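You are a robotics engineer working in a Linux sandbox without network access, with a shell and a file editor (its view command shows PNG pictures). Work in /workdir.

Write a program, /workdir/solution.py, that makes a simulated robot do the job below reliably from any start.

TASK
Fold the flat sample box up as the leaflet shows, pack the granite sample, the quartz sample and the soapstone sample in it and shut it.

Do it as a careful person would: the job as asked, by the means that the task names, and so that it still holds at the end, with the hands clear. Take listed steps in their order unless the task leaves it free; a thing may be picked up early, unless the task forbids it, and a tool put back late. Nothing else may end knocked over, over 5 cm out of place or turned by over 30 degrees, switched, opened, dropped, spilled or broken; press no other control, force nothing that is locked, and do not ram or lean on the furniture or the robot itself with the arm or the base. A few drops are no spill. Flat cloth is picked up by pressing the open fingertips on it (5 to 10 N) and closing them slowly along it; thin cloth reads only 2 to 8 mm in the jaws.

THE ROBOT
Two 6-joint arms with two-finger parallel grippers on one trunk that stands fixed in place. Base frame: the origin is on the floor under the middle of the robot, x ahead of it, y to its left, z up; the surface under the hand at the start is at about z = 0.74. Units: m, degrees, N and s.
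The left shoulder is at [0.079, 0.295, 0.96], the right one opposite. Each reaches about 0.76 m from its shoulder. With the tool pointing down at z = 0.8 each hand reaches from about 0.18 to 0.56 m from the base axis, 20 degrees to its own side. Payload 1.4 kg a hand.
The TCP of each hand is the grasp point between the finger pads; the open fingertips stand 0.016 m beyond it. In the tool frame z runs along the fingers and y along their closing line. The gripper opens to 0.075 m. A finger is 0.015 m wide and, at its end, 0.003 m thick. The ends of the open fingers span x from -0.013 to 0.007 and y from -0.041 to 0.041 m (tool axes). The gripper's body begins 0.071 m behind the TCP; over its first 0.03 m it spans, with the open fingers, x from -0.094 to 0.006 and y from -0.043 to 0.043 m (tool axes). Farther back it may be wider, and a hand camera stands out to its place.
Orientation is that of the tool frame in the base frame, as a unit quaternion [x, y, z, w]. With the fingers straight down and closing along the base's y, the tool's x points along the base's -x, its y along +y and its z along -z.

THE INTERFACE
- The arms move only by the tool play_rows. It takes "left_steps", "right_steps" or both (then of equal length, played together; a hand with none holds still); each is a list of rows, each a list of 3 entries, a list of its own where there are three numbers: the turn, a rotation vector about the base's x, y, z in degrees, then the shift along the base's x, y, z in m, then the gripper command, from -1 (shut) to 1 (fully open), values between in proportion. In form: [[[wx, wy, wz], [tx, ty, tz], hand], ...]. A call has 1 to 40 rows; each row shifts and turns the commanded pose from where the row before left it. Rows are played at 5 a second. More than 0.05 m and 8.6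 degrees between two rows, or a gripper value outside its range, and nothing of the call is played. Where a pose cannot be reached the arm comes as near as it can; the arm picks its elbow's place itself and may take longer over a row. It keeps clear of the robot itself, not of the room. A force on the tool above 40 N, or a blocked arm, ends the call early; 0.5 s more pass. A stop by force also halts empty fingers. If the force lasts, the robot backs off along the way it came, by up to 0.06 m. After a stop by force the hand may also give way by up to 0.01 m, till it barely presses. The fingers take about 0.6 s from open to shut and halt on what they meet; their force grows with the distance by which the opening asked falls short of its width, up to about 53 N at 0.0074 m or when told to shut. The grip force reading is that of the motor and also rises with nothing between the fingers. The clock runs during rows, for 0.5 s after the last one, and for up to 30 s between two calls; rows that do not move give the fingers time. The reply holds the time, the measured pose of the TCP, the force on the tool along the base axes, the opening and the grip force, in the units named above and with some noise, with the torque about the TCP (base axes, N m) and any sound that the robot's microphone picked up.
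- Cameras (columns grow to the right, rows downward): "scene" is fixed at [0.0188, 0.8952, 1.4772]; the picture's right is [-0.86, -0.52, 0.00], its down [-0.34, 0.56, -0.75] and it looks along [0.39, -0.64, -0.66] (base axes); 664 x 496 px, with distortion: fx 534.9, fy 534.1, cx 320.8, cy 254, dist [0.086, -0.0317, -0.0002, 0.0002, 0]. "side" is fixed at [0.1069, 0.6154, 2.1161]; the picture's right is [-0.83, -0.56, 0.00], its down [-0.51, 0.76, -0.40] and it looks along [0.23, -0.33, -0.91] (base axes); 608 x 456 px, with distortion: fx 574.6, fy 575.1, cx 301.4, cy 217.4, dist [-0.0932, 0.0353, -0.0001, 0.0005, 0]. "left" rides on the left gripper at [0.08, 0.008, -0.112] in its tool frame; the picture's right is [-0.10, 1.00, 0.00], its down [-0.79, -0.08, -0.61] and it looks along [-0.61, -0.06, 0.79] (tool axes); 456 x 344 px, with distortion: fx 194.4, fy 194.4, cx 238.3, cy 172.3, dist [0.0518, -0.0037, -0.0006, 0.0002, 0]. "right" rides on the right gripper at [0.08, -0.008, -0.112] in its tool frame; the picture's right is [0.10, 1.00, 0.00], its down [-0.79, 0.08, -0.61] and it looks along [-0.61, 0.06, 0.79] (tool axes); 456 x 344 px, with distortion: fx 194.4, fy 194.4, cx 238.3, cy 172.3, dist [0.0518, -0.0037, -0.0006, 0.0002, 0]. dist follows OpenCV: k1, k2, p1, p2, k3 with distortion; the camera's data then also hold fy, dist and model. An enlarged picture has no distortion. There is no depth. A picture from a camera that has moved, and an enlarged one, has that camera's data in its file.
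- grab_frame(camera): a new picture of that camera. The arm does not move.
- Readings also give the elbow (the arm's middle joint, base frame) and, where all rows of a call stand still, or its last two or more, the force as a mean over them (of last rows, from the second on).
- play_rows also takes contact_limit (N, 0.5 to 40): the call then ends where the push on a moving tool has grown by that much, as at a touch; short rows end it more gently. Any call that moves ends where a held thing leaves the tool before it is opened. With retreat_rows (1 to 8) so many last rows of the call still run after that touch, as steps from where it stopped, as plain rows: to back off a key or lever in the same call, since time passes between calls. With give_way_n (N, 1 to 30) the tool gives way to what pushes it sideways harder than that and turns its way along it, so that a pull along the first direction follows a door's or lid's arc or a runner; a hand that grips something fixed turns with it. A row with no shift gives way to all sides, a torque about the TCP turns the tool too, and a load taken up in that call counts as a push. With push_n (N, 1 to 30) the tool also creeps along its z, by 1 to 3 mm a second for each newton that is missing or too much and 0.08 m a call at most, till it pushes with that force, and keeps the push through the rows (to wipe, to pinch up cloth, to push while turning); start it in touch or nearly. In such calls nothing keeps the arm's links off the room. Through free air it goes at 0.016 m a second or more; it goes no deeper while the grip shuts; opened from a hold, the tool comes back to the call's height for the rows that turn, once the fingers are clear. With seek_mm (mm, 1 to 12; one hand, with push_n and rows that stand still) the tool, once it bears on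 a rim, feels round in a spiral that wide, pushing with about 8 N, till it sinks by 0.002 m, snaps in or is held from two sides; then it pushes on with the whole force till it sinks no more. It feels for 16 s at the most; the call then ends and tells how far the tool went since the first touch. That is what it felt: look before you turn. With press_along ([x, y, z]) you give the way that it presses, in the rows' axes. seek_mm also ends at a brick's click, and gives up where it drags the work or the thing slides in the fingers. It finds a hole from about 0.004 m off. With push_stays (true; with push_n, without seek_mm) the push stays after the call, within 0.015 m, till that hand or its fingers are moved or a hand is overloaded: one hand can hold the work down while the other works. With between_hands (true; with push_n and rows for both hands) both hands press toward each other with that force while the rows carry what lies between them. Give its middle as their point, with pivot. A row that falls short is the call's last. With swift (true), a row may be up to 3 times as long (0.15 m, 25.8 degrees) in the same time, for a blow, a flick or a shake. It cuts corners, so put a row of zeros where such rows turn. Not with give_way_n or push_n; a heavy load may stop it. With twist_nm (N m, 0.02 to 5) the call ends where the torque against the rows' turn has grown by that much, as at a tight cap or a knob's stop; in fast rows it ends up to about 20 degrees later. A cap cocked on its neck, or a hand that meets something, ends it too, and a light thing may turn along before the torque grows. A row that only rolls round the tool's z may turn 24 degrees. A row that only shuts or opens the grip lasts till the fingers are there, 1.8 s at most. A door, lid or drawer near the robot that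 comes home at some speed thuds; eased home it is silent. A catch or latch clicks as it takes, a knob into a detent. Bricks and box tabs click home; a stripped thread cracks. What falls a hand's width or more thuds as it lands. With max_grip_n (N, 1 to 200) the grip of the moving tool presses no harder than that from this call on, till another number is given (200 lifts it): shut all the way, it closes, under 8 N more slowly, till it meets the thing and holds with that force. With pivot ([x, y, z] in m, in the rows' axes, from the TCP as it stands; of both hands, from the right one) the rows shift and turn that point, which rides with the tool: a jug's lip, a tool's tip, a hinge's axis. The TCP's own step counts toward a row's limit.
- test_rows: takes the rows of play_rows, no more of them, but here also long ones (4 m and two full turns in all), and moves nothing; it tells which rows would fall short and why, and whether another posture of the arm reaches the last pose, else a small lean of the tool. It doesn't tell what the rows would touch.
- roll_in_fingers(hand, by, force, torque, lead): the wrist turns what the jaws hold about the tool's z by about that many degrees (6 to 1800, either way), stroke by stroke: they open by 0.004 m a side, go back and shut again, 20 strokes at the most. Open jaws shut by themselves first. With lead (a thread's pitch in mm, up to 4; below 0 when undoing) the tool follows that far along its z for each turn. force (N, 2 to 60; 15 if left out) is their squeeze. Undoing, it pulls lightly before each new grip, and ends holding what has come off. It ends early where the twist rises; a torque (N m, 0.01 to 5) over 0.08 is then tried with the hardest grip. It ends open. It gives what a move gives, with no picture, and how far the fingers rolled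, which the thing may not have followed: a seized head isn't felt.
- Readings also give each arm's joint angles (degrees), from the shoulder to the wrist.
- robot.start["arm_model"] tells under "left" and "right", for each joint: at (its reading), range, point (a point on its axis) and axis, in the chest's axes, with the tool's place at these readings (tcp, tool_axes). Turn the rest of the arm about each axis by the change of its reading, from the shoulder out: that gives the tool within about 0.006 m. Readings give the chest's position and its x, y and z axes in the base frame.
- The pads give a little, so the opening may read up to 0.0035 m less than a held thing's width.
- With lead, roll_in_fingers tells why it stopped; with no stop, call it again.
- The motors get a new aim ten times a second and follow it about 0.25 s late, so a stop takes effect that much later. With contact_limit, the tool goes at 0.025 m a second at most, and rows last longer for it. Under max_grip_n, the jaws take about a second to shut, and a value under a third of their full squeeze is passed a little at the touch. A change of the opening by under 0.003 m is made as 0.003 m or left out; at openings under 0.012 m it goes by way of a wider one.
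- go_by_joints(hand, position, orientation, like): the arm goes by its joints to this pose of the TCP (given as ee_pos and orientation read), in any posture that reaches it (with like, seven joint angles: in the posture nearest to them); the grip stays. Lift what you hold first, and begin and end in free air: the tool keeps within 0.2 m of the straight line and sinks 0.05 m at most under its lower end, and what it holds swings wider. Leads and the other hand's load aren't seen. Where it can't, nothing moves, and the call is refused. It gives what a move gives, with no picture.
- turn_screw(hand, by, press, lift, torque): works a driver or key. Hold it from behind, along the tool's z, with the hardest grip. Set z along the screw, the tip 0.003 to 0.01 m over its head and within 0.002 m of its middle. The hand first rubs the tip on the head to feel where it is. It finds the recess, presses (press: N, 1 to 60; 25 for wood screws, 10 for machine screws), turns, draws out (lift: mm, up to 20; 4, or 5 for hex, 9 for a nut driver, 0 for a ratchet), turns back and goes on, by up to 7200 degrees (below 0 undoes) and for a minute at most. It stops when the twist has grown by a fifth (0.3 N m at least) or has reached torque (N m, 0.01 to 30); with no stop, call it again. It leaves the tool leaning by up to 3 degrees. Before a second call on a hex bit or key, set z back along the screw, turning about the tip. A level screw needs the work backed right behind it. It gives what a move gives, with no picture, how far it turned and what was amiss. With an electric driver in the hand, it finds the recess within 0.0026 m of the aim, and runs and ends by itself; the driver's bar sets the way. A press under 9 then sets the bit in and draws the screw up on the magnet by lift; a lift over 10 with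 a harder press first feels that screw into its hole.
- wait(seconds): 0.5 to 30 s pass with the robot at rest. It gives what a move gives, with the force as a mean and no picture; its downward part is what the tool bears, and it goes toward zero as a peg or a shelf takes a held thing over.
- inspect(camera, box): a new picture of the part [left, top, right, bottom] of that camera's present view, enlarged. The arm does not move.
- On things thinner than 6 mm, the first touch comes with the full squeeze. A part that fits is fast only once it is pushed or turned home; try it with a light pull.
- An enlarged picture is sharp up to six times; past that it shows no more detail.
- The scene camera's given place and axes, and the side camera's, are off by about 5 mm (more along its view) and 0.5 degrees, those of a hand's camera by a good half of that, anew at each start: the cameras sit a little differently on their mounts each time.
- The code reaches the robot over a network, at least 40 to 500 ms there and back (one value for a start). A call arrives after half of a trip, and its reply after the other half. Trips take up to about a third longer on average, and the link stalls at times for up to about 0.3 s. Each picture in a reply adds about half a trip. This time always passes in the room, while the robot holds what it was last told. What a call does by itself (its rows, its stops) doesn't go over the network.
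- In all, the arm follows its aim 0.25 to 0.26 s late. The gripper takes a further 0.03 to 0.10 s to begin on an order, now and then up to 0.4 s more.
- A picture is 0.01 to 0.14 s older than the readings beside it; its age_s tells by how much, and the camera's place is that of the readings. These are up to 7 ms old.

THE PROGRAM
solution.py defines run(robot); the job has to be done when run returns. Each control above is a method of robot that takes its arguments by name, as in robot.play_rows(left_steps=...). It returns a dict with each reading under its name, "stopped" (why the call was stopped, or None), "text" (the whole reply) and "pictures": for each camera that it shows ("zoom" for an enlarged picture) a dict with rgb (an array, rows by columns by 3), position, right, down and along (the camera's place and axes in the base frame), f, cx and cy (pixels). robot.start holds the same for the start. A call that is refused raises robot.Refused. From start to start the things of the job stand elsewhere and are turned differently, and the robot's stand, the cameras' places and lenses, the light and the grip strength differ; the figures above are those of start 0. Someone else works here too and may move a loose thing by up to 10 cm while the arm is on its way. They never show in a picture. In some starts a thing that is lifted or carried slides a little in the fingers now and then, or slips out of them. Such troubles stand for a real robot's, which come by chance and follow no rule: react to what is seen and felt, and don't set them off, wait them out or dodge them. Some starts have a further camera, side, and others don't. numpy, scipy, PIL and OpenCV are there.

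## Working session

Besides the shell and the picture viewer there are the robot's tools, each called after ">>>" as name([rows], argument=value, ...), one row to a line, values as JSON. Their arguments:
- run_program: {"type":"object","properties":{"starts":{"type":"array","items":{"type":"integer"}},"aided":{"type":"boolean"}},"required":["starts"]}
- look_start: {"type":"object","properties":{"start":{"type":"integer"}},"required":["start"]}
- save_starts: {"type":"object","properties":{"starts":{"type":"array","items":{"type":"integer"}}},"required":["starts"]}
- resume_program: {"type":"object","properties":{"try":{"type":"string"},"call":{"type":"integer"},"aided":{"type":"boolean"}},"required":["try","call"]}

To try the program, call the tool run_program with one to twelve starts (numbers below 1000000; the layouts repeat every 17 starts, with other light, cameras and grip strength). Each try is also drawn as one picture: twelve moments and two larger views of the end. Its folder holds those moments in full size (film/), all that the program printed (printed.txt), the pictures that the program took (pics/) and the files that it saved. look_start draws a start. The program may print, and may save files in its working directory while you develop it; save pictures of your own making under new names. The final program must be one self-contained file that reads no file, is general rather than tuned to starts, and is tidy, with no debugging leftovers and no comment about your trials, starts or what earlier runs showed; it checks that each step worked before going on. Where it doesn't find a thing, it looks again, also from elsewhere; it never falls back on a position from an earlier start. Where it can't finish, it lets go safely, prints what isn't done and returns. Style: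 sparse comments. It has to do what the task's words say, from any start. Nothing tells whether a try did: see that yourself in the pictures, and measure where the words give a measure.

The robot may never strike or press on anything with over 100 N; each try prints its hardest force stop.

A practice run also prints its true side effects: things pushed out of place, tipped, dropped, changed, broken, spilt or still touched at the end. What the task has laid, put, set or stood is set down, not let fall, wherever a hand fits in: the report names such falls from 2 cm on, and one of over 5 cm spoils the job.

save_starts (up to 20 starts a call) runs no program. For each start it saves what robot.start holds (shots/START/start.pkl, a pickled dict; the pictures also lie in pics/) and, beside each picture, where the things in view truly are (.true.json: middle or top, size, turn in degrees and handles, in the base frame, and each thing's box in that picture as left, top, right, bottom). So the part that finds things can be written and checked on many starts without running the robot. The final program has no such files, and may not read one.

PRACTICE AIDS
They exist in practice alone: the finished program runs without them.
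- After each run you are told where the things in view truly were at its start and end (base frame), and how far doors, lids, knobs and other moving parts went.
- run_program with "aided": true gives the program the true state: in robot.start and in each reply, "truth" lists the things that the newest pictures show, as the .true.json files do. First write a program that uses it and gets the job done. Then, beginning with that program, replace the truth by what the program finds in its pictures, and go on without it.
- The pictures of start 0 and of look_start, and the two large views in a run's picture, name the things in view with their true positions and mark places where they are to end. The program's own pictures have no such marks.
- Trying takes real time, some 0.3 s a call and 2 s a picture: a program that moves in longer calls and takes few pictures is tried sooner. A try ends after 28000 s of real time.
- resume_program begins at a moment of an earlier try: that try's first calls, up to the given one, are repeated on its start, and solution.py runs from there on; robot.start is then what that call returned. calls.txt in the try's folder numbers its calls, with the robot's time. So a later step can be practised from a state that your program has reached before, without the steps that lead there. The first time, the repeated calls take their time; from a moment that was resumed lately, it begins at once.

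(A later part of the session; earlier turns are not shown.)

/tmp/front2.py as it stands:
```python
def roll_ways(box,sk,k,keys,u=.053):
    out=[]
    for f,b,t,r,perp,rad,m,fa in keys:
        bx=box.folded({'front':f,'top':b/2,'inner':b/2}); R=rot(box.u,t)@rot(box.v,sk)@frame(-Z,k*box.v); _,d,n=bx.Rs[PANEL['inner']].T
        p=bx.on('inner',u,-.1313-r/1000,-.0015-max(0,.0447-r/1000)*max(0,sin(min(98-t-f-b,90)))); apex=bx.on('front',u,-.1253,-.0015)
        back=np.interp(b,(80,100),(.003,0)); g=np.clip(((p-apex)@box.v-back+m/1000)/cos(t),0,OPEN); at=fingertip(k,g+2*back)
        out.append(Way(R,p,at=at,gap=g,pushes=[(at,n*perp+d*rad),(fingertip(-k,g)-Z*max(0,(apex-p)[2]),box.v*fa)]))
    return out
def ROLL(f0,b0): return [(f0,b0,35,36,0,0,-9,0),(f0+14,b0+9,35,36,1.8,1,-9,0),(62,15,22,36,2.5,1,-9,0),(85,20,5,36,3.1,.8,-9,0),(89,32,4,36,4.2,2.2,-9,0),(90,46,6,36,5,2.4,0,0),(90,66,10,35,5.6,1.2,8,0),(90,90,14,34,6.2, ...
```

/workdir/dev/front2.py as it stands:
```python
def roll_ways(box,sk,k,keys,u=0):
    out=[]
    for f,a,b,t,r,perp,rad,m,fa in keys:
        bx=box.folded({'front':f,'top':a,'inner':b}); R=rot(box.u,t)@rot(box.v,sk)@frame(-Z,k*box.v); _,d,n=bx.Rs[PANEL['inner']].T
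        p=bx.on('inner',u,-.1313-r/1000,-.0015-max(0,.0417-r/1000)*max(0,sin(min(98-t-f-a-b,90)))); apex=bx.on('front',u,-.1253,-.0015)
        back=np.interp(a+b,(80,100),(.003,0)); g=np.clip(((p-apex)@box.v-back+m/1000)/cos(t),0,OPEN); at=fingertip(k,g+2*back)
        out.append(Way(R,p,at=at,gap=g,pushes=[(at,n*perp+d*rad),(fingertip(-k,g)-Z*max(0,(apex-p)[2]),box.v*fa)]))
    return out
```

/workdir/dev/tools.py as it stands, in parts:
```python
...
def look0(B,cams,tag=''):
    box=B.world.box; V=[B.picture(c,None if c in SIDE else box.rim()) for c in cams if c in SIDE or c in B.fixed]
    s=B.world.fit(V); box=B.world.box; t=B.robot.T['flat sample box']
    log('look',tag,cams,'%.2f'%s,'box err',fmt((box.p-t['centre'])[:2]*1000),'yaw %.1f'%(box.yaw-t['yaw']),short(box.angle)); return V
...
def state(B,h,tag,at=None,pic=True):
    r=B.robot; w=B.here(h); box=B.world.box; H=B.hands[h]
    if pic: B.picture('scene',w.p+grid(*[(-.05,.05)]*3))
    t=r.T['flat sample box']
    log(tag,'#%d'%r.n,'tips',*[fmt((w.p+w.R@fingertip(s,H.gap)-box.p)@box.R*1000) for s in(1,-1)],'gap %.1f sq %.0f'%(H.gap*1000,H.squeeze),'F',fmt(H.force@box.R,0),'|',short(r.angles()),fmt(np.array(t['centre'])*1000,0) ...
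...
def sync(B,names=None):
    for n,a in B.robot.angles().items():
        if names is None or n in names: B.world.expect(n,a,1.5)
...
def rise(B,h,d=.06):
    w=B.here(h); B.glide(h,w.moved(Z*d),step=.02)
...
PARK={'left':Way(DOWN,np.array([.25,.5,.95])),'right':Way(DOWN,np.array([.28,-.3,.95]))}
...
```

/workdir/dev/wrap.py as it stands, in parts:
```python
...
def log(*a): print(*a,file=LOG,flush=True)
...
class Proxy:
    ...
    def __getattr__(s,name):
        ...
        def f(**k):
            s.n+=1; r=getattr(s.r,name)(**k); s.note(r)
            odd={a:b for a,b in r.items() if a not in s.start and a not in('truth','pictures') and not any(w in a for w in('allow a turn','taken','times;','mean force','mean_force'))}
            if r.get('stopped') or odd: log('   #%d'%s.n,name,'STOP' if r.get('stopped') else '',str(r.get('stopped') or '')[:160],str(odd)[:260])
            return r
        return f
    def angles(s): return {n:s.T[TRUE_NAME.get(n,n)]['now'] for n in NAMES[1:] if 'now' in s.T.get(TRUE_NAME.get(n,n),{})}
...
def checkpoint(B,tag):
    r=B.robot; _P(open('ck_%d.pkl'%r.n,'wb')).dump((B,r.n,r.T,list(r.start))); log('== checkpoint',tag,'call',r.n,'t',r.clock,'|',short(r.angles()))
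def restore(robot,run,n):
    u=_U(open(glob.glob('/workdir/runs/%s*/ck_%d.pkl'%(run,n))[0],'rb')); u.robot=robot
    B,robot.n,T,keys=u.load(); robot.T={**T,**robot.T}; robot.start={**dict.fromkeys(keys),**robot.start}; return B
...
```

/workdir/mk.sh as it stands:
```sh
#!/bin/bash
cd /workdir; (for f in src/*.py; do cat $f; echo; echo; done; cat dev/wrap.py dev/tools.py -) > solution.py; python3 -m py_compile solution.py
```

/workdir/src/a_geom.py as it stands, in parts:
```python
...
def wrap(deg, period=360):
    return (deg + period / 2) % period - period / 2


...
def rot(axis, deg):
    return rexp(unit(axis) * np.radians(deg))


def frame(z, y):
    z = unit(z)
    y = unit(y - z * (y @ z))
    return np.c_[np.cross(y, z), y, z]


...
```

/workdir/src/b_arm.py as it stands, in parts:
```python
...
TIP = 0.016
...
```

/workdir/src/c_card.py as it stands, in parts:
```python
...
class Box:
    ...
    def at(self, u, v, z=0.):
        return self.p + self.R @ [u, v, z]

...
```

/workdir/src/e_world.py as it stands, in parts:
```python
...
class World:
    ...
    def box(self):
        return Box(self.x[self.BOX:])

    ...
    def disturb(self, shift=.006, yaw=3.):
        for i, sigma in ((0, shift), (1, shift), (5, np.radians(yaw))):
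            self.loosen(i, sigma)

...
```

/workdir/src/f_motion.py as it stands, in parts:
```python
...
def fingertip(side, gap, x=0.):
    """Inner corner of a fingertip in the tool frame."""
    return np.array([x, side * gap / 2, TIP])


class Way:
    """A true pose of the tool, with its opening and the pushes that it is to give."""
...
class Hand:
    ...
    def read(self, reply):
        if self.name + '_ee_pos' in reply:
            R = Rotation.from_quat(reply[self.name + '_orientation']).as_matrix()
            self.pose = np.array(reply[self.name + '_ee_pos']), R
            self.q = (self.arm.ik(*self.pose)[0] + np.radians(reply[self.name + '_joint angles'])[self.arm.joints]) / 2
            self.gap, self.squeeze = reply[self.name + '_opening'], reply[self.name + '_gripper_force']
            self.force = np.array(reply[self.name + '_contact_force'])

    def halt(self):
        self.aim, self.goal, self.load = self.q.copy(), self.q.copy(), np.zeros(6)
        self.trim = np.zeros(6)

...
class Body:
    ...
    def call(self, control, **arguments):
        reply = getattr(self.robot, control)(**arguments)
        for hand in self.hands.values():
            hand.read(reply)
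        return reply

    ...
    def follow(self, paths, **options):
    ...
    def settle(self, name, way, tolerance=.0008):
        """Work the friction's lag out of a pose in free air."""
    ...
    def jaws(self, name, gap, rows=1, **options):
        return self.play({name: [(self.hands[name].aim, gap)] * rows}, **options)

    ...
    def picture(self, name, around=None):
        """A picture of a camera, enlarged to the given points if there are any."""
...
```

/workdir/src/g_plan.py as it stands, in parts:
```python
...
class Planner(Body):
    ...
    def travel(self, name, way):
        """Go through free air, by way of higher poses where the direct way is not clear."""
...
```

>>> resume_program(try="039_start5", call=241, aided=true)

```text
start 5: the program ran to its end; ended at 455 s after 35 calls; force stops 0; side effects: sample box is still touched; sample box front is still touched; sample box inner is still touched; picture: runs/042_start5/film.png
truly, at the start (base frame, m): flat sample box middle [0.427, 0.203, 0.741], turned -82.0 degrees; granite sample middle [0.448, -0.008, 0.764], turned -106.0 degrees; flat sample box inside top [0.429, 0.203, 0.743], turned -82.0 degrees; quartz sample middle [0.424, -0.082, 0.764], turned -111.0 degrees; soapstone sample middle [0.4, -0.157, 0.764], turned -107.0 degrees; stone sample board middle [0.424, -0.082, 0.747], turned -108.0 degrees; flat sample box wall top middle [0.3, 0.186, 0.741], turned to -0.0 degrees (shut 90.0, open 0.0); flat sample box inner wall middle [0.276, 0.182, 0.741], turned to 0.0 degrees (shut 90.0, open 0.0); flat sample box front wall middle [0.325, 0.189, 0.741], turned to -0.0 degrees (shut 90.0, open 0.0); flat sample box right front ear middle [0.339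, 0.072, 0.741], turned to -0.0 degrees (shut 90.0, open 0.0); flat sample box right side middle [0.443, 0.086, 0.741], turned to 0.0 degrees (shut 90.0, open 0.0); flat sample box left front ear middle [0.307, 0.306, 0.741], turned to -0.0 degrees (shut 90.0, open 0.0); flat sample box left side middle [0.411, 0.32, 0.741], turned to 0.0 degrees (shut 90.0, open 0.0); flat sample box back wall middle [0.53, 0.217, 0.741], turned to -0.0 degrees (shut 90.0, open 0.0); flat sample box right back ear middle [0.545, 0.1, 0.741], turned to 0.0 degrees (shut 90.0, open 0.0); flat sample box left back ear middle [0.513, 0.334, 0.741], turned to 0.0 degrees (shut 90.0, open 0.0)
truly, at the end (base frame, m): flat sample box middle [0.36, 0.226, 0.745], turned -21.0 degrees; granite sample middle [0.448, -0.008, 0.764], turned -106.0 degrees; flat sample box inside top [0.361, 0.228, 0.747], turned -21.0 degrees; quartz sample middle [0.424, -0.082, 0.764], turned -111.0 degrees; soapstone sample middle [0.4, -0.157, 0.764], turned -107.0 degrees; flat sample box inner wall middle [0.332, 0.155, 0.766], turned to 109.9 degrees (shut 90.0, open 0.0); flat sample box front wall middle [0.33, 0.149, 0.763], turned to 89.9 degrees (shut 90.0, open 0.0); flat sample box wall top middle [0.331, 0.152, 0.786], turned to 70.3 degrees (shut 90.0, open 0.0); flat sample box left back ear middle [0.321, 0.326, 0.771], turned to 87.9 degrees (shut 90.0, open 0.0); flat sample box left front ear middle [0.266, 0.178, 0.764], turned to 89.6 degrees (shut 90.0, open 0.0); flat sample box back wall middle [0.398, 0.322, 0.749], turned to -1.2 degrees (shut 90.0, open 0.0); flat sample box left side middle [0.269, 0.261, 0.767], turned to 88.2 degrees (shut 90.0, open 0.0); flat sample box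 right back ear middle [0.457, 0.273, 0.771], turned to 86.3 degrees (shut 90.0, open 0.0); flat sample box right side middle [0.45, 0.19, 0.767], turned to 88.2 degrees (shut 90.0, open 0.0); flat sample box lid middle [0.433, 0.414, 0.751], turned to -0.4 degrees (shut 90.0, open 0.0); flat sample box left lid wing middle [0.333, 0.456, 0.751], turned to 0.1 degrees (shut 90.0, open 0.0)
truly, parts that move: flat sample box wall top turns from 90 (shut) to 0 (open) degrees: -0 at the start, -0 to 86.6 on the way, 70.3 at the end; flat sample box inner wall turns from 90 (shut) to 0 (open) degrees: 0 at the start, 0 to 111.2 on the way, 109.9 at the end; flat sample box front wall turns from 90 (shut) to 0 (open) degrees: -0 at the start, -0 to 90 on the way, 89.9 at the end; flat sample box right front ear turns from 90 (shut) to 0 (open) degrees: -0 at the start, -0 to -0 on the way, -0 at the end; flat sample box right side turns from 90 (shut) to 0 (open) degrees: 0 at the start, 0 to 90 on the way, 88.2 at the end; flat sample box left front ear turns from 90 (shut) to 0 (open) degrees: -0 at the start, -0 to 89.6 on the way, 89.6 at the end; flat sample box left side turns from 90 (shut) to 0 (open) degrees: 0 at the start, 0 to 89.3 on the way, 88.2 at the end; flat sample box back wall turns from 90 (shut) to 0 (open) degrees: -0 at the start, -1.2 to 0.2 on the way, -1.2 at the end
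```

```bash
cd /workdir; ./lg | tail -28
```

```text
tilt #243 tips [-1.2 -81.7 17.4] [-1.3 -69.9 19.1] gap 12.0 sq 42 F [-1 5 5] | front=89 top=73 inner=98 left=89 lfe=90 lbe=88 right=90 rfe=90 rbe=87 [359 227 742] -21.0 0
open #244 tips [0.4 -85.6 14.8] [0.3 -68.7 16.2] gap 16.9 sq 0 F [-1 -4 1] | front=89 top=73 inner=99 left=89 lfe=90 lbe=88 right=90 rfe=90 rbe=87 [359 227 741] -21.0 0
low #249 tips [-0.9 -84.3 8.4] [-1.0 -66.8 8.7] gap 17.5 sq 3 F [-1 -4 6] | front=88 top=82 inner=83 left=88 lfe=90 lbe=88 right=88 rfe=90 rbe=87 [359 227 741] -21.0 0
shut #252 tips [-1.1 -81.2 8.7] [-1.1 -72.5 8.9] gap 8.7 sq 47 F [-1 5 5] | front=90 top=70 inner=110 left=88 lfe=90 lbe=88 right=88 rfe=90 rbe=86 [360 229 742] -21.0 0
tilt #254 tips [-1.1 -80.6 10.8] [-1.1 -71.8 11.6] gap 8.8 sq 48 F [-1 8 9] | front=90 top=69 inner=111 back=-1 left=88 lfe=90 lbe=88 right=88 rfe=90 rbe=86 [360 228 746] -21.0 3
open #255 tips [-1.6 -84.4 9.5] [-1.6 -71.5 10.6] gap 13.0 sq 8 F [-1 -7 0] | front=89 top=72 inner=100 left=88 lfe=90 lbe=88 right=88 rfe=90 rbe=86 [359 226 742] -22.0 0
low #260 tips [-1.1 -84.2 7.6] [-1.1 -71.2 7.9] gap 13.0 sq 9 F [-1 7 5] | front=89 top=72 inner=100 left=88 lfe=90 lbe=88 right=88 rfe=90 rbe=86 [359 227 741] -22.0 0
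shut #263 tips [-0.5 -81.8 7.6] [-0.5 -73.3 7.8] gap 8.5 sq 55 F [-1 -6 5] | front=90 top=71 inner=109 back=-1 left=88 lfe=90 lbe=88 right=88 rfe=90 rbe=86 [360 228 743] -22.0 1
tilt #265 tips [-0.3 -81.0 9.8] [-0.3 -72.3 10.6] gap 8.8 sq 55 F [-1 7 8] | front=90 top=69 inner=111 back=-1 left=88 lfe=90 lbe=88 right=88 rfe=90 rbe=86 [360 228 746] -22.0 3
open #266 tips [0.5 -86.4 7.2] [0.5 -73.4 8.2] gap 13.0 sq 8 F [-1 -8 0] | front=89 top=72 inner=100 left=88 lfe=90 lbe=88 right=88 rfe=90 rbe=86 [359 224 742] -21.0 0
low #271 tips [0.6 -85.3 7.0] [0.5 -72.0 7.1] gap 13.3 sq 9 F [1 -9 6] | front=89 top=72 inner=101 left=88 lfe=90 lbe=88 right=88 rfe=90 rbe=86 [360 225 741] -21.0 0
shut #274 tips [0.5 -82.8 7.2] [0.5 -74.2 7.3] gap 8.6 sq 34 F [0 -7 6] | front=90 top=70 inner=110 left=88 lfe=90 lbe=88 right=88 rfe=90 rbe=86 [360 227 742] -21.0 0
tilt #276 tips [1.3 -82.9 8.4] [1.3 -74.2 9.1] gap 8.8 sq 55 F [1 6 9] | front=90 top=70 inner=110 back=-1 left=88 lfe=90 lbe=88 right=88 rfe=90 rbe=86 [360 226 745] -21.0 2
== checkpoint rolled call 276 t 454.6 | front=90 top=70 inner=110 back=-1 left=88 lfe=90 lbe=88 right=88 rfe=90 rbe=86
```

```bash
cd /workdir; cat dev/front.py dev/front2.py - <<'EOF' | ./mk.sh
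def run(robot):
    robot=Proxy(robot); B=restore(robot,'042',276); W=B.world; h='right'; box=W.box; H=B.hands[h]
    def way(t,g,ask,z=15,F=0): 
        R=rot(box.u,t)@frame(-Z,-box.v); return Way(R,box.at(0,-.0835,z/1000),at=fingertip(1,g),gap=ask,pushes=[(fingertip(1,g),-Z*F)])
    B.follow({h:[way(1,.009,0,10,8)]*2}); state(B,h,'level')
    for g in (35,25,18,12):
        B.jaws(h,0,rows=10,max_grip_n=g); state(B,h,'grip %d'%g)
    B.jaws(h,0,rows=10,max_grip_n=22)
    for F in (15,25):
        B.follow({h:[way(1,.009,0,10,F)]*3}); state(B,h,'press %d'%F)
    B.follow({h:[way(1,.009,0,10,0)]*2}); B.jaws(h,.03,rows=4,max_grip_n=200); state(B,h,'open'); B.picture('right')
    checkpoint(B,'rolled')
EOF
```

```text
(no output)
```

>>> resume_program(try="042_start5", call=276, aided=true)

```text
start 5: the program ran to its end; ended at 480 s after 19 calls; force stops 0; side effects: sample box is still touched; picture: runs/043_start5/film.png
truly, at the start (base frame, m): flat sample box middle [0.427, 0.203, 0.741], turned -82.0 degrees; granite sample middle [0.448, -0.008, 0.764], turned -106.0 degrees; flat sample box inside top [0.429, 0.203, 0.743], turned -82.0 degrees; quartz sample middle [0.424, -0.082, 0.764], turned -111.0 degrees; soapstone sample middle [0.4, -0.157, 0.764], turned -107.0 degrees; stone sample board middle [0.424, -0.082, 0.747], turned -108.0 degrees; flat sample box wall top middle [0.3, 0.186, 0.741], turned to -0.0 degrees (shut 90.0, open 0.0); flat sample box inner wall middle [0.276, 0.182, 0.741], turned to 0.0 degrees (shut 90.0, open 0.0); flat sample box front wall middle [0.325, 0.189, 0.741], turned to -0.0 degrees (shut 90.0, open 0.0); flat sample box right front ear middle [0.339, 0.072, 0.741], turned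 to -0.0 degrees (shut 90.0, open 0.0); flat sample box right side middle [0.443, 0.086, 0.741], turned to 0.0 degrees (shut 90.0, open 0.0); flat sample box left front ear middle [0.307, 0.306, 0.741], turned to -0.0 degrees (shut 90.0, open 0.0); flat sample box left side middle [0.411, 0.32, 0.741], turned to 0.0 degrees (shut 90.0, open 0.0); flat sample box back wall middle [0.53, 0.217, 0.741], turned to -0.0 degrees (shut 90.0, open 0.0); flat sample box right back ear middle [0.545, 0.1, 0.741], turned to 0.0 degrees (shut 90.0, open 0.0); flat sample box left back ear middle [0.513, 0.334, 0.741], turned to 0.0 degrees (shut 90.0, open 0.0)
truly, at the end (base frame, m): flat sample box middle [0.358, 0.224, 0.741], turned -21.0 degrees; granite sample middle [0.448, -0.008, 0.764], turned -106.0 degrees; flat sample box inside top [0.358, 0.226, 0.743], turned -21.0 degrees; quartz sample middle [0.424, -0.082, 0.764], turned -111.0 degrees; soapstone sample middle [0.4, -0.157, 0.764], turned -107.0 degrees; flat sample box front wall middle [0.328, 0.148, 0.763], turned to 89.4 degrees (shut 90.0, open 0.0); flat sample box inner wall middle [0.33, 0.154, 0.765], turned to 99.0 degrees (shut 90.0, open 0.0); flat sample box wall top middle [0.329, 0.151, 0.785], turned to 79.9 degrees (shut 90.0, open 0.0); flat sample box left back ear middle [0.319, 0.324, 0.763], turned to 87.9 degrees (shut 90.0, open 0.0); flat sample box left front ear middle [0.264, 0.176, 0.764], turned to 89.5 degrees (shut 90.0, open 0.0); flat sample box back wall middle [0.395, 0.32, 0.742], turned to 0.1 degrees (shut 90.0, open 0.0); flat sample box left side middle [0.267, 0.259, 0.763], turned to 88.6 degrees (shut 90.0, open 0.0); flat sample box right back ear middle [0.455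, 0.272, 0.763], turned to 86.3 degrees (shut 90.0, open 0.0); flat sample box right side middle [0.448, 0.189, 0.763], turned to 88.6 degrees (shut 90.0, open 0.0); flat sample box lid middle [0.431, 0.411, 0.742], turned to -0.1 degrees (shut 90.0, open 0.0); flat sample box left lid wing middle [0.331, 0.454, 0.742], turned to 0.1 degrees (shut 90.0, open 0.0)
truly, parts that move: flat sample box wall top turns from 90 (shut) to 0 (open) degrees: -0 at the start, -0 to 86.6 on the way, 79.9 at the end; flat sample box inner wall turns from 90 (shut) to 0 (open) degrees: 0 at the start, 0 to 111.2 on the way, 99 at the end; flat sample box front wall turns from 90 (shut) to 0 (open) degrees: -0 at the start, -0 to 90 on the way, 89.4 at the end; flat sample box right front ear turns from 90 (shut) to 0 (open) degrees: -0 at the start, -0 to -0 on the way, -0 at the end; flat sample box right side turns from 90 (shut) to 0 (open) degrees: 0 at the start, 0 to 90 on the way, 88.6 at the end; flat sample box left front ear turns from 90 (shut) to 0 (open) degrees: -0 at the start, -0 to 89.6 on the way, 89.5 at the end; flat sample box left side turns from 90 (shut) to 0 (open) degrees: 0 at the start, 0 to 89.3 on the way, 88.6 at the end; flat sample box back wall turns from 90 (shut) to 0 (open) degrees: -0 at the start, -1.2 to 0.4 on the way, 0.1 at the end
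```

```bash
cd /workdir; ./lg | tail -28
```

```text
level #278 tips [0.6 -81.4 10.4] [0.6 -72.9 10.6] gap 8.5 sq 55 F [-1 -6 14] | front=90 top=73 inner=107 left=88 lfe=90 lbe=88 right=88 rfe=90 rbe=86 [360 226 742] -21.0 1
grip 35 #280 tips [0.6 -81.0 10.8] [0.6 -72.3 11.0] gap 8.7 sq 34 F [-0 -6 13] | front=90 top=73 inner=107 left=88 lfe=90 lbe=88 right=88 rfe=90 rbe=86 [360 226 742] -21.0 1
grip 25 #282 tips [0.7 -81.0 10.8] [0.7 -72.2 11.0] gap 8.8 sq 28 F [0 -5 13] | front=90 top=73 inner=107 left=88 lfe=90 lbe=88 right=88 rfe=90 rbe=86 [360 226 742] -21.0 1
grip 18 #284 tips [0.6 -81.3 10.4] [0.6 -72.3 10.6] gap 9.0 sq 17 F [0 0 13] | front=90 top=74 inner=106 left=88 lfe=90 lbe=88 right=88 rfe=90 rbe=86 [360 227 742] -21.0 1
grip 12 #286 tips [0.6 -81.4 9.7] [0.6 -72.2 9.9] gap 9.2 sq 12 F [-0 -3 13] | front=90 top=79 inner=102 left=88 lfe=90 lbe=88 right=88 rfe=90 rbe=86 [360 227 742] -21.0 0
press 15 #289 tips [0.8 -78.4 13.5] [0.8 -69.4 13.8] gap 9.0 sq 22 F [1 -5 21] | front=90 top=80 inner=100 left=89 lfe=90 lbe=88 right=89 rfe=90 rbe=86 [360 227 742] -21.0 0
press 25 #291 tips [-0.6 -80.7 1.1] [-0.6 -71.7 1.3] gap 9.0 sq 21 F [-0 1 30] | front=90 top=80 inner=100 left=89 lfe=90 lbe=88 right=89 rfe=90 rbe=86 [359 227 742] -21.0 0
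open #294 tips [-1.2 -97.9 -3.8] [-1.2 -68.0 -3.7] gap 29.9 sq 0 F [-0 5 1] | front=89 top=80 inner=99 left=89 lfe=90 lbe=88 right=89 rfe=90 rbe=86 [358 224 741] -21.0 0
== checkpoint rolled call 295 t 479.5 | front=89 top=80 inner=99 left=89 lfe=90 lbe=88 right=89 rfe=90 rbe=86
```

```bash
cd /workdir; grep -il "click\|sound" runs/04*/* 2>/dev/null | head; cat dev/front.py dev/front2.py - <<'EOF' | ./mk.sh
def run(robot):
    robot=Proxy(robot); B=restore(robot,'043',295); W=B.world; h='right'; box=W.box; H=B.hands[h]; sync(B)
    B.hands['left'].halt(); rise(B,'left',.08); B.travel('left',PARK['left']); rise(B,h,.07); W.disturb(); look0(B,[h,'scene']); box=W.box
    def way(z,F=0,v=-.0785): 
        R=rot(box.u,6)@frame(-Z,-box.v); return Way(R,box.at(0,v,z/1000),at=TIP*Z,gap=0,pushes=[(TIP*Z,-Z*F)])
    B.settle(h,way(62)); look0(B,[h]); box=W.box; B.settle(h,way(55))
    for z,F in ((52,0),(49,0),(47,2),(47,5),(47,10),(47,16),(47,24),(47,32)):
        B.follow({h:[way(z,F)]*2}); state(B,h,'press %d %d'%(z,F))
    log(B.call('wait',seconds=.5)['text'][:1500])
    B.follow({h:[way(47,0),way(70)]}); state(B,h,'off')
    checkpoint(B,'rolled')
EOF
```

```text
(no output)
```

>>> resume_program(try="043_start5", call=295, aided=true)

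```text
start 5: the program ran to its end; ended at 512 s after 33 calls; force stops 0; side effects: none; picture: runs/044_start5/film.png
truly, at the start (base frame, m): flat sample box middle [0.427, 0.203, 0.741], turned -82.0 degrees; granite sample middle [0.448, -0.008, 0.764], turned -106.0 degrees; flat sample box inside top [0.429, 0.203, 0.743], turned -82.0 degrees; quartz sample middle [0.424, -0.082, 0.764], turned -111.0 degrees; soapstone sample middle [0.4, -0.157, 0.764], turned -107.0 degrees; stone sample board middle [0.424, -0.082, 0.747], turned -108.0 degrees; flat sample box wall top middle [0.3, 0.186, 0.741], turned to -0.0 degrees (shut 90.0, open 0.0); flat sample box inner wall middle [0.276, 0.182, 0.741], turned to 0.0 degrees (shut 90.0, open 0.0); flat sample box front wall middle [0.325, 0.189, 0.741], turned to -0.0 degrees (shut 90.0, open 0.0); flat sample box right front ear middle [0.339, 0.072, 0.741], turned to -0.0 degrees (shut 90.0, open 0.0); flat sample box right side middle [0.443, 0.086, 0.741], turned to 0.0 degrees (shut 90.0, open 0.0); flat sample box left front ear middle [0.307, 0.306, 0.741], turned to -0.0 degrees (shut 90.0, open 0.0); flat sample box left side middle [0.411, 0.32, 0.741], turned to 0.0 degrees (shut 90.0, open 0.0); flat sample box back wall middle [0.53, 0.217, 0.741], turned to -0.0 degrees (shut 90.0, open 0.0); flat sample box right back ear middle [0.545, 0.1, 0.741], turned to 0.0 degrees (shut 90.0, open 0.0); flat sample box left back ear middle [0.513, 0.334, 0.741], turned to 0.0 degrees (shut 90.0, open 0.0)
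truly, at the end (base frame, m): flat sample box middle [0.358, 0.224, 0.742], turned -21.0 degrees; granite sample middle [0.448, -0.008, 0.764], turned -106.0 degrees; flat sample box inside top [0.358, 0.226, 0.743], turned -21.0 degrees; quartz sample middle [0.424, -0.082, 0.764], turned -111.0 degrees; soapstone sample middle [0.4, -0.157, 0.764], turned -107.0 degrees; flat sample box wall top middle [0.329, 0.151, 0.785], turned to 79.9 degrees (shut 90.0, open 0.0); flat sample box inner wall middle [0.33, 0.154, 0.765], turned to 99.0 degrees (shut 90.0, open 0.0); flat sample box front wall middle [0.328, 0.148, 0.763], turned to 89.4 degrees (shut 90.0, open 0.0); flat sample box left front ear middle [0.264, 0.177, 0.764], turned to 89.5 degrees (shut 90.0, open 0.0); flat sample box left side middle [0.267, 0.259, 0.763], turned to 88.6 degrees (shut 90.0, open 0.0); flat sample box right side middle [0.448, 0.189, 0.763], turned to 88.6 degrees (shut 90.0, open 0.0); flat sample box left back ear middle [0.319, 0.324, 0.764], turned to 87.9 degrees (shut 90.0, open 0.0); flat sample box right back ear middle [0.455, 0.272, 0.764], turned to 86.3 degrees (shut 90.0, open 0.0); flat sample box back wall middle [0.396, 0.32, 0.742], turned to -0.0 degrees (shut 90.0, open 0.0); flat sample box left lid wing middle [0.331, 0.454, 0.742], turned to 0.1 degrees (shut 90.0, open 0.0); stone sample board middle [0.424, -0.082, 0.747], turned -108.0 degrees
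truly, parts that move: flat sample box wall top turns from 90 (shut) to 0 (open) degrees: -0 at the start, -0 to 80.4 on the way, 79.9 at the end; flat sample box inner wall turns from 90 (shut) to 0 (open) degrees: 0 at the start, 0 to 109.9 on the way, 99 at the end; flat sample box front wall turns from 90 (shut) to 0 (open) degrees: -0 at the start, -0 to 89.9 on the way, 89.4 at the end; flat sample box right front ear turns from 90 (shut) to 0 (open) degrees: -0 at the start, -0 to -0 on the way, -0 at the end; flat sample box right side turns from 90 (shut) to 0 (open) degrees: 0 at the start, 0 to 88.6 on the way, 88.6 at the end; flat sample box left front ear turns from 90 (shut) to 0 (open) degrees: -0 at the start, -0 to 89.6 on the way, 89.5 at the end; flat sample box left side turns from 90 (shut) to 0 (open) degrees: 0 at the start, 0 to 88.6 on the way, 88.6 at the end; flat sample box back wall turns from 90 (shut) to 0 (open) degrees: -0 at the start, -1.2 to 0.4 on the way, -0 at the end
```

```bash
cd /workdir; ./lg 400 | tail -38
```

```text
look  ['right', 'scene'] 0.54 box err [-1.9 0.4] yaw -0.8 front=90 top=80 inner=99 left=89 lfe=90 lbe=88 right=89 rfe=90 rbe=86 rw=1
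look  ['right'] 0.55 box err [-1.9 0.4] yaw -0.8 front=90 top=80 inner=99 left=88 lfe=90 lbe=88 right=89 rfe=89 rbe=86 rw=1
press 52 0 #311 tips [-0.2 -78.0 53.1] [-0.2 -78.0 53.1] gap 0.0 sq 41 F [0 7 1] | front=89 top=80 inner=99 left=89 lfe=90 lbe=88 right=89 rfe=90 rbe=86 [358 224 742] -21.0 0
press 49 0 #313 tips [-0.3 -78.3 50.3] [-0.3 -78.3 50.3] gap 0.0 sq 40 F [-0 -3 2] | front=89 top=80 inner=99 left=89 lfe=90 lbe=88 right=89 rfe=90 rbe=86 [358 224 742] -21.0 0
press 47 2 #315 tips [-1.5 -79.4 45.7] [-1.5 -79.4 45.7] gap 0.0 sq 40 F [-1 -2 3] | front=89 top=80 inner=99 left=89 lfe=90 lbe=88 right=89 rfe=90 rbe=86 [358 224 742] -21.0 0
press 47 5 #317 tips [-1.7 -78.4 46.8] [-1.7 -78.4 46.8] gap 0.0 sq 40 F [-1 2 7] | front=89 top=80 inner=99 left=89 lfe=90 lbe=88 right=89 rfe=90 rbe=86 [358 224 742] -21.0 0
press 47 10 #319 tips [-1.7 -77.2 49.4] [-1.7 -77.2 49.4] gap 0.0 sq 40 F [-0 0 12] | front=89 top=80 inner=99 left=89 lfe=90 lbe=88 right=89 rfe=90 rbe=86 [358 224 742] -21.0 0
press 47 16 #321 tips [-2.0 -75.5 52.1] [-2.0 -75.5 52.1] gap 0.0 sq 41 F [-1 2 19] | front=89 top=80 inner=99 left=89 lfe=90 lbe=88 right=89 rfe=90 rbe=86 [358 224 742] -21.0 0
press 47 24 #323 tips [-1.8 -76.0 53.9] [-1.8 -76.0 53.9] gap 0.0 sq 40 F [-0 2 27] | front=89 top=80 inner=99 left=89 lfe=90 lbe=88 right=89 rfe=90 rbe=86 [358 224 742] -21.0 0
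press 47 32 #325 tips [-1.8 -75.2 53.2] [-1.8 -75.2 53.2] gap 0.0 sq 40 F [-1 1 35] | front=90 top=80 inner=99 left=89 lfe=90 lbe=88 right=89 rfe=90 rbe=86 [358 224 742] -21.0 0
clock: 508.6
left_ee_pos: [0.245, 0.5027, 0.9482]
left_orientation: [0.017, 1.0, 0.006, -0.024]
left_contact_force: [0.9, 0.1, -1.6]
left_mean force: [0.73, -0.23, -0.86]
left_moment: [-0.02, -0.03, 0.01]
left_opening: 0.0
left_gripper_force: 42.6
left_joint angles: [-40.1, 9.0, 0.0, 102.6, 69.9, 92.3, -42.0]
left_elbow: [0.1073, 0.34, 1.221]
right_ee_pos: [0.3195, 0.1384, 0.7911]
right_orientation: [0.979, -0.198, -0.014, -0.035]
right_contact_force: [-1.6, 0.6, 34.7]
right_mean force: [-0.55, 1.25, 34.82]
right_moment: [0.2, -0.14, 0.12]
right_opening: 0.0
right_gripper_force: 40.4
right_joint angles: [63.5, 59.2, 0.0, 58.9, 58.5, 87.4, -93.6]
right_elbow: [0.1701, -0.079, 1.0951]
chest position: [-0.0004, -0.0003, 0.96]
chest axes: [[1.0, 0.0, 0.0004], [0.0, 1.0, 0.0002], [-0.0004, -0.0002, 1.0]]
off #328 tips [1.5 -80.2 70.4] [1.5 -80.2 70.4] gap 0.0 sq 40 F [1 4 -2] | front=89 top=80 inner=99 left=89 lfe=90 lbe=88 right=89 rfe=90 rbe=86 [358 224 742] -21.0 0
== checkpoint rolled call 328 t 511.7 | front=89 top=80 inner=99 left=89 lfe=90 lbe=88 right=89 rfe=90 rbe=86
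```

```bash
cd /workdir; ls runs/043_start5 runs/044_start5/pics | head -40; tail -22 runs/043_start5/calls.txt | cut -c1-200; ls shots | head -30; ls dev /workdir/pics
```

```text
runs/043_start5:
calls.txt
ck_295.pkl
film
film.png
log.txt
pics
printed.txt
solution.py

runs/044_start5/pics:
342_right.json
342_right.png
346_right.json
346_right.png
347_zoom.json
347_zoom.png
352_right.json
352_right.png
358_zoom.json
358_zoom.png
360_zoom.json
360_zoom.png
362_zoom.json
362_zoom.png
364_zoom.json
364_zoom.png
366_zoom.json
366_zoom.png
368_zoom.json
368_zoom.png
371_zoom.json
371_zoom.png
373_zoom.json
373_zoom.png
376_zoom.json
376_zoom.png
274 452.7 s inspect
275 454.6 s play_rows
276 454.8 s inspect
277 456.2 s play_rows
278 456.4 s inspect
279 459.2 s play_rows
280 459.4 s inspect
281 462.2 s play_rows
282 462.3 s inspect
283 465.3 s play_rows
284 465.4 s inspect
285 468.3 s play_rows
286 468.4 s inspect
287 471.2 s play_rows
288 472.9 s play_rows
289 473.1 s inspect
290 474.9 s play_rows
291 475.2 s inspect
292 477.8 s play_rows
293 479.5 s play_rows
294 479.9 s inspect
295 480.2 s grab_frame
0
1
10
11
12
13
14
15
16
2
3
4
5
6
7
8
9
/workdir/pics:

dev:
cal.pkl
curl.py
env.py
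env2.py
front.py
front2.py
lib0.py
lib1.py
lib2.py
lib3.py
lib4.py
sheet.py
study.py
study2.py
tools.py
wrap.py
```

```bash
cd /workdir; python3 - <<'EOF'
from PIL import Image
import glob
f=sorted(glob.glob('runs/044_start5/pics/*.png'))
a=[Image.open(f[i]).convert('RGB') for i in (0,1,3,2)]
W=Image.new('RGB',(1368,1032))
for i,im in enumerate(a): W.paste(im.resize((684,516),Image.LANCZOS),(684*(i%2),516*(i//2)))
W.save('/tmp/a.png')
EOF
```

```text
(no output)
```

View /tmp/a.png

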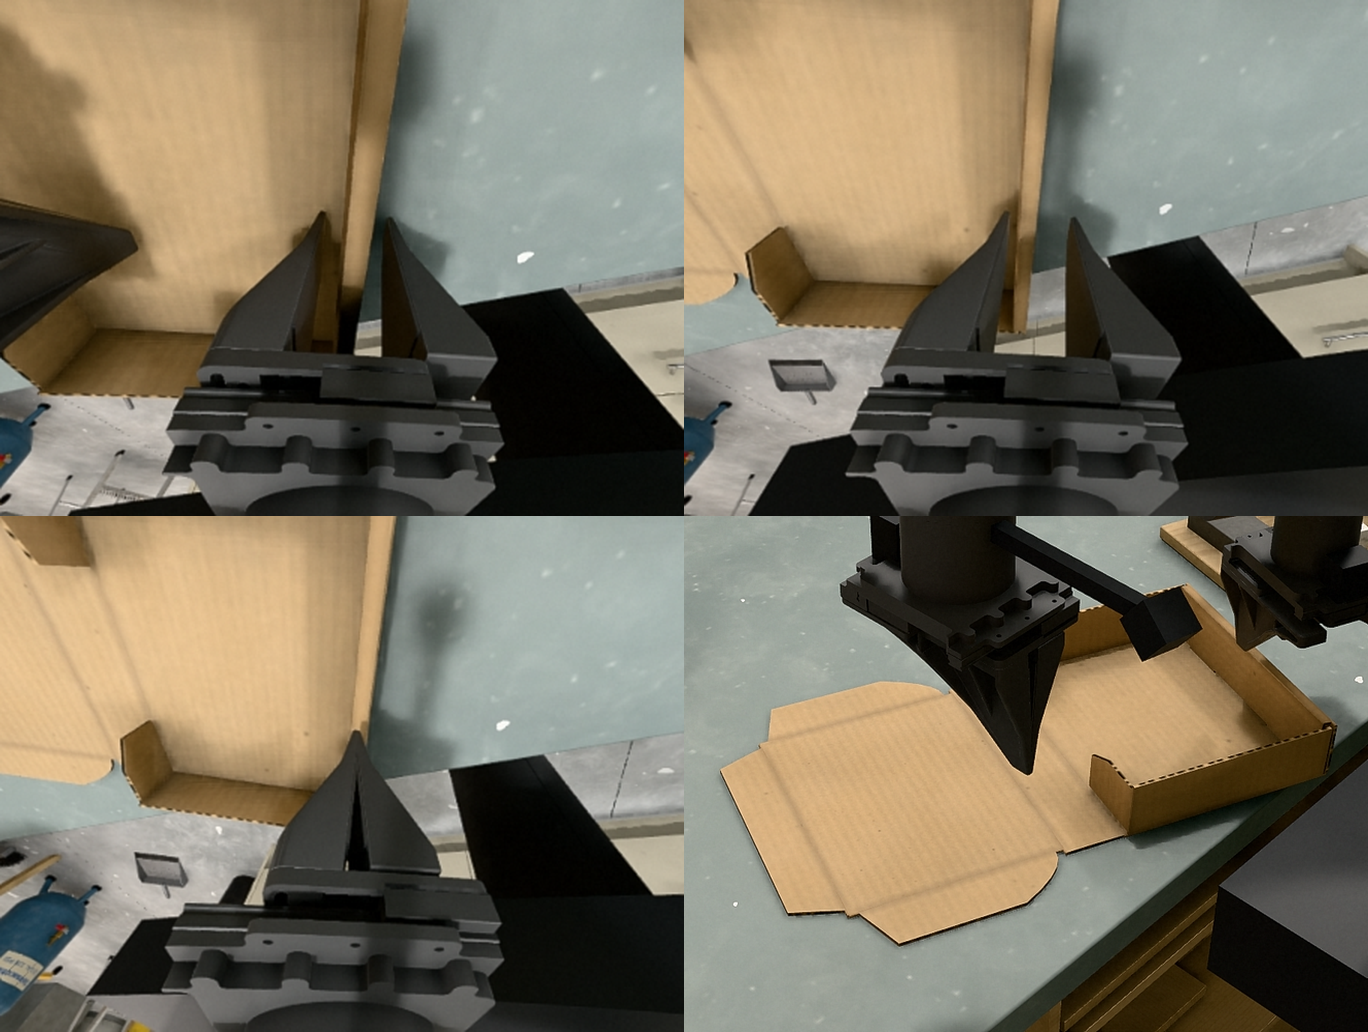

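```bash
cd /workdir; python3 - <<'EOF'
s=open('dev/wrap.py').read()
s=s.replace("""            return r
        return f""","""            for line in r.get('text','').split('\\n'):
                if any(w in line.lower() for w in ('click','sound','heard','thud','crack','snap')): log('   #%d'%s.n,'SOUND',line[:200])
            return r
        return f""")
open('dev/wrap.py','w').write(s)
EOF
cat dev/front.py dev/front2.py - <<'EOF' | ./mk.sh
def run(robot):
    robot=Proxy(robot); B=restore(robot,'042',276); W=B.world; h='right'; box=W.box; H=B.hands[h]
    def way(t,g,ask,z=15,F=0): 
        R=rot(box.u,t)@frame(-Z,-box.v); return Way(R,box.at(0,-.0835,z/1000),at=fingertip(1,g),gap=ask,pushes=[(fingertip(1,g),-Z*F)])
    B.follow({h:[way(1,.009,0,10,8)]*2}); state(B,h,'level')
    for g in (14,11,9):
        B.jaws(h,0,rows=10,max_grip_n=g); state(B,h,'grip %d'%g)
    B.follow({h:[way(1,.009,0,10,0)]*2}); B.jaws(h,.014,rows=4,max_grip_n=200); state(B,h,'open')
    B.settle(h,way(1,.010,.014,12)); B.jaws(h,0,rows=5); state(B,h,'shut'); B.follow({h:[way(1,.009,0,12,12)]*2}); state(B,h,'down'); B.follow({h:[way(1,.009,0,12,0)]*2}); B.jaws(h,.03,rows=4); state(B,h,'open')
    r=B.call('play_rows',right_steps=[[[0,0,0],[0,0,0],0.]]); log(r['text'][-700:])
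EOF
```

```text
(no output)
```

>>> resume_program(try="042_start5", call=276, aided=true)

```text
start 5: the program ran to its end; ended at 482 s after 23 calls; force stops 0; side effects: none; picture: runs/045_start5/film.png
truly, at the start (base frame, m): flat sample box middle [0.427, 0.203, 0.741], turned -82.0 degrees; granite sample middle [0.448, -0.008, 0.764], turned -106.0 degrees; flat sample box inside top [0.429, 0.203, 0.743], turned -82.0 degrees; quartz sample middle [0.424, -0.082, 0.764], turned -111.0 degrees; soapstone sample middle [0.4, -0.157, 0.764], turned -107.0 degrees; stone sample board middle [0.424, -0.082, 0.747], turned -108.0 degrees; flat sample box wall top middle [0.3, 0.186, 0.741], turned to -0.0 degrees (shut 90.0, open 0.0); flat sample box inner wall middle [0.276, 0.182, 0.741], turned to 0.0 degrees (shut 90.0, open 0.0); flat sample box front wall middle [0.325, 0.189, 0.741], turned to -0.0 degrees (shut 90.0, open 0.0); flat sample box right front ear middle [0.339, 0.072, 0.741], turned to -0.0 degrees (shut 90.0, open 0.0); flat sample box right side middle [0.443, 0.086, 0.741], turned to 0.0 degrees (shut 90.0, open 0.0); flat sample box left front ear middle [0.307, 0.306, 0.741], turned to -0.0 degrees (shut 90.0, open 0.0); flat sample box left side middle [0.411, 0.32, 0.741], turned to 0.0 degrees (shut 90.0, open 0.0); flat sample box back wall middle [0.53, 0.217, 0.741], turned to -0.0 degrees (shut 90.0, open 0.0); flat sample box right back ear middle [0.545, 0.1, 0.741], turned to 0.0 degrees (shut 90.0, open 0.0); flat sample box left back ear middle [0.513, 0.334, 0.741], turned to 0.0 degrees (shut 90.0, open 0.0)
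truly, at the end (base frame, m): flat sample box middle [0.36, 0.225, 0.742], turned -21.0 degrees; granite sample middle [0.448, -0.008, 0.764], turned -106.0 degrees; flat sample box inside top [0.361, 0.227, 0.743], turned -21.0 degrees; quartz sample middle [0.424, -0.082, 0.764], turned -111.0 degrees; soapstone sample middle [0.4, -0.157, 0.764], turned -107.0 degrees; flat sample box wall top middle [0.331, 0.152, 0.785], turned to 79.1 degrees (shut 90.0, open 0.0); flat sample box inner wall middle [0.333, 0.156, 0.765], turned to 99.8 degrees (shut 90.0, open 0.0); flat sample box front wall middle [0.33, 0.149, 0.763], turned to 89.4 degrees (shut 90.0, open 0.0); flat sample box left back ear middle [0.321, 0.325, 0.764], turned to 87.9 degrees (shut 90.0, open 0.0); flat sample box left front ear middle [0.266, 0.178, 0.764], turned to 89.5 degrees (shut 90.0, open 0.0); flat sample box back wall middle [0.398, 0.321, 0.742], turned to -0.2 degrees (shut 90.0, open 0.0); flat sample box left side middle [0.269, 0.261, 0.763], turned to 88.5 degrees (shut 90.0, open 0.0); flat sample box right back ear middle [0.457, 0.273, 0.764], turned to 86.3 degrees (shut 90.0, open 0.0); flat sample box right side middle [0.45, 0.19, 0.763], turned to 88.5 degrees (shut 90.0, open 0.0); flat sample box lid middle [0.433, 0.413, 0.741], turned to 0.1 degrees (shut 90.0, open 0.0); flat sample box left lid wing middle [0.333, 0.455, 0.742], turned to 0.1 degrees (shut 90.0, open 0.0)
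truly, parts that move: flat sample box wall top turns from 90 (shut) to 0 (open) degrees: -0 at the start, -0 to 79.6 on the way, 79.1 at the end; flat sample box inner wall turns from 90 (shut) to 0 (open) degrees: 0 at the start, 0 to 109.9 on the way, 99.8 at the end; flat sample box front wall turns from 90 (shut) to 0 (open) degrees: -0 at the start, -0 to 89.9 on the way, 89.4 at the end; flat sample box right front ear turns from 90 (shut) to 0 (open) degrees: -0 at the start, -0 to -0 on the way, -0 at the end; flat sample box right side turns from 90 (shut) to 0 (open) degrees: 0 at the start, 0 to 88.6 on the way, 88.5 at the end; flat sample box left front ear turns from 90 (shut) to 0 (open) degrees: -0 at the start, -0 to 89.6 on the way, 89.5 at the end; flat sample box left side turns from 90 (shut) to 0 (open) degrees: 0 at the start, 0 to 88.5 on the way, 88.5 at the end; flat sample box back wall turns from 90 (shut) to 0 (open) degrees: -0 at the start, -1.2 to -0 on the way, -0.2 at the end
```

```bash
cd /workdir; ./lg 250 | tail -38
```

```text
level #278 tips [0.6 -81.4 10.4] [0.6 -72.9 10.6] gap 8.5 sq 55 F [-1 -6 14] | front=90 top=73 inner=107 left=88 lfe=90 lbe=88 right=88 rfe=90 rbe=86 [360 226 742] -21.0 1
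grip 14 #280 tips [0.6 -81.1 10.8] [0.6 -72.1 11.0] gap 9.0 sq 17 F [-0 -6 13] | front=90 top=74 inner=106 left=88 lfe=90 lbe=88 right=88 rfe=90 rbe=86 [360 226 742] -21.0 1
grip 11 #282 tips [0.7 -81.5 9.9] [0.7 -72.3 10.1] gap 9.2 sq 12 F [0 -5 12] | front=90 top=78 inner=102 left=88 lfe=90 lbe=88 right=88 rfe=90 rbe=86 [360 226 742] -21.0 0
grip 9 #284 tips [0.8 -81.1 9.9] [0.7 -71.9 10.1] gap 9.2 sq 12 F [-1 -5 14] | front=90 top=79 inner=101 left=88 lfe=90 lbe=88 right=88 rfe=90 rbe=86 [360 226 742] -21.0 0
open #287 tips [-0.3 -86.0 5.3] [-0.3 -71.8 5.5] gap 14.2 sq 0 F [1 -0 1] | front=89 top=79 inner=100 left=88 lfe=90 lbe=88 right=88 rfe=90 rbe=86 [360 226 742] -21.0 0
shut #293 tips [2.3 -83.4 14.4] [2.4 -74.7 14.5] gap 8.7 sq 55 F [1 7 -1] | front=90 top=80 inner=101 left=88 lfe=90 lbe=88 right=88 rfe=90 rbe=86 [360 226 742] -21.0 1
down #295 tips [1.7 -80.0 20.0] [1.7 -71.5 20.3] gap 8.6 sq 55 F [1 -3 14] | front=90 top=80 inner=101 left=88 lfe=90 lbe=88 right=89 rfe=90 rbe=86 [360 226 743] -21.0 1
open #298 tips [2.4 -89.7 20.3] [2.5 -60.1 21.5] gap 29.6 sq 0 F [-0 -1 -2] | front=89 top=79 inner=100 left=88 lfe=90 lbe=88 right=88 rfe=90 rbe=86 [360 225 742] -21.0 0
02, 1.57]
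left_moment: [-0.04, 0.05, 0.02]
left_opening: 0.0
left_gripper_force: 42.5
left_joint angles: [-1.8, 40.9, 0.0, 107.5, 42.4, 67.6, -27.2]
left_elbow: [0.253, 0.3059, 1.1602]
right_ee_pos: [0.3337, 0.1557, 0.7876]
right_orientation: [0.981, -0.191, -0.006, -0.023]
right_contact_force: [-1.1, -2.3, -0.3]
right_mean force: [-1.33, -3.93, -0.93]
right_moment: [0.02, -0.01, 0.0]
right_opening: 0.0376
right_gripper_force: 0.0
right_joint angles: [63.3, 68.8, 0.0, 41.0, 67.9, 88.6, -94.6]
right_elbow: [0.179, -0.0621, 1.0549]
right joints allow a turn about the tool's z of: [20.0, -20.0]
chest position: [-0.0, -0.0001, 0.96]
chest axes: [[1.0, 0.0, 0.0], [0.0, 1.0, 0.0], [0.0, 0.0, 1.0]]
```

```bash
cd /workdir; cat dev/front.py dev/front2.py - <<'EOF' | ./mk.sh
def run(robot):
    robot=Proxy(robot); B=restore(robot,'039',241); W=B.world; h='right'; box=W.box; H=B.hands[h]; B.hands['left'].halt()
    def way(t,g,ask,z=15,F=0): 
        R=rot(box.u,t)@frame(-Z,-box.v); return Way(R,box.at(0,-.0835,z/1000),at=fingertip(1,g),gap=ask,pushes=[(fingertip(1,g),-Z*F)])
    for i in range(2):
        B.follow({h:[way(2,H.gap+.002,H.gap+.003,10)]*2},max_grip_n=200); state(B,h,'open',pic=False)
        B.follow({h:[way(1,H.gap-.002,H.asked,3)]*2}); state(B,h,'low')
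        B.follow({h:[way(1,.011,0,5)]*2}); B.jaws(h,0,rows=5); state(B,h,'shut')
        B.follow({h:[way(1,.009,0,5,4)]*2}); B.jaws(h,0,rows=10,max_grip_n=11); state(B,h,'soft')
    B.follow({h:[way(1,.009,0,5,0)]*2}); B.jaws(h,.03,rows=4,max_grip_n=200); state(B,h,'open')
    checkpoint(B,'rolled')
EOF
```

```text
(no output)
```

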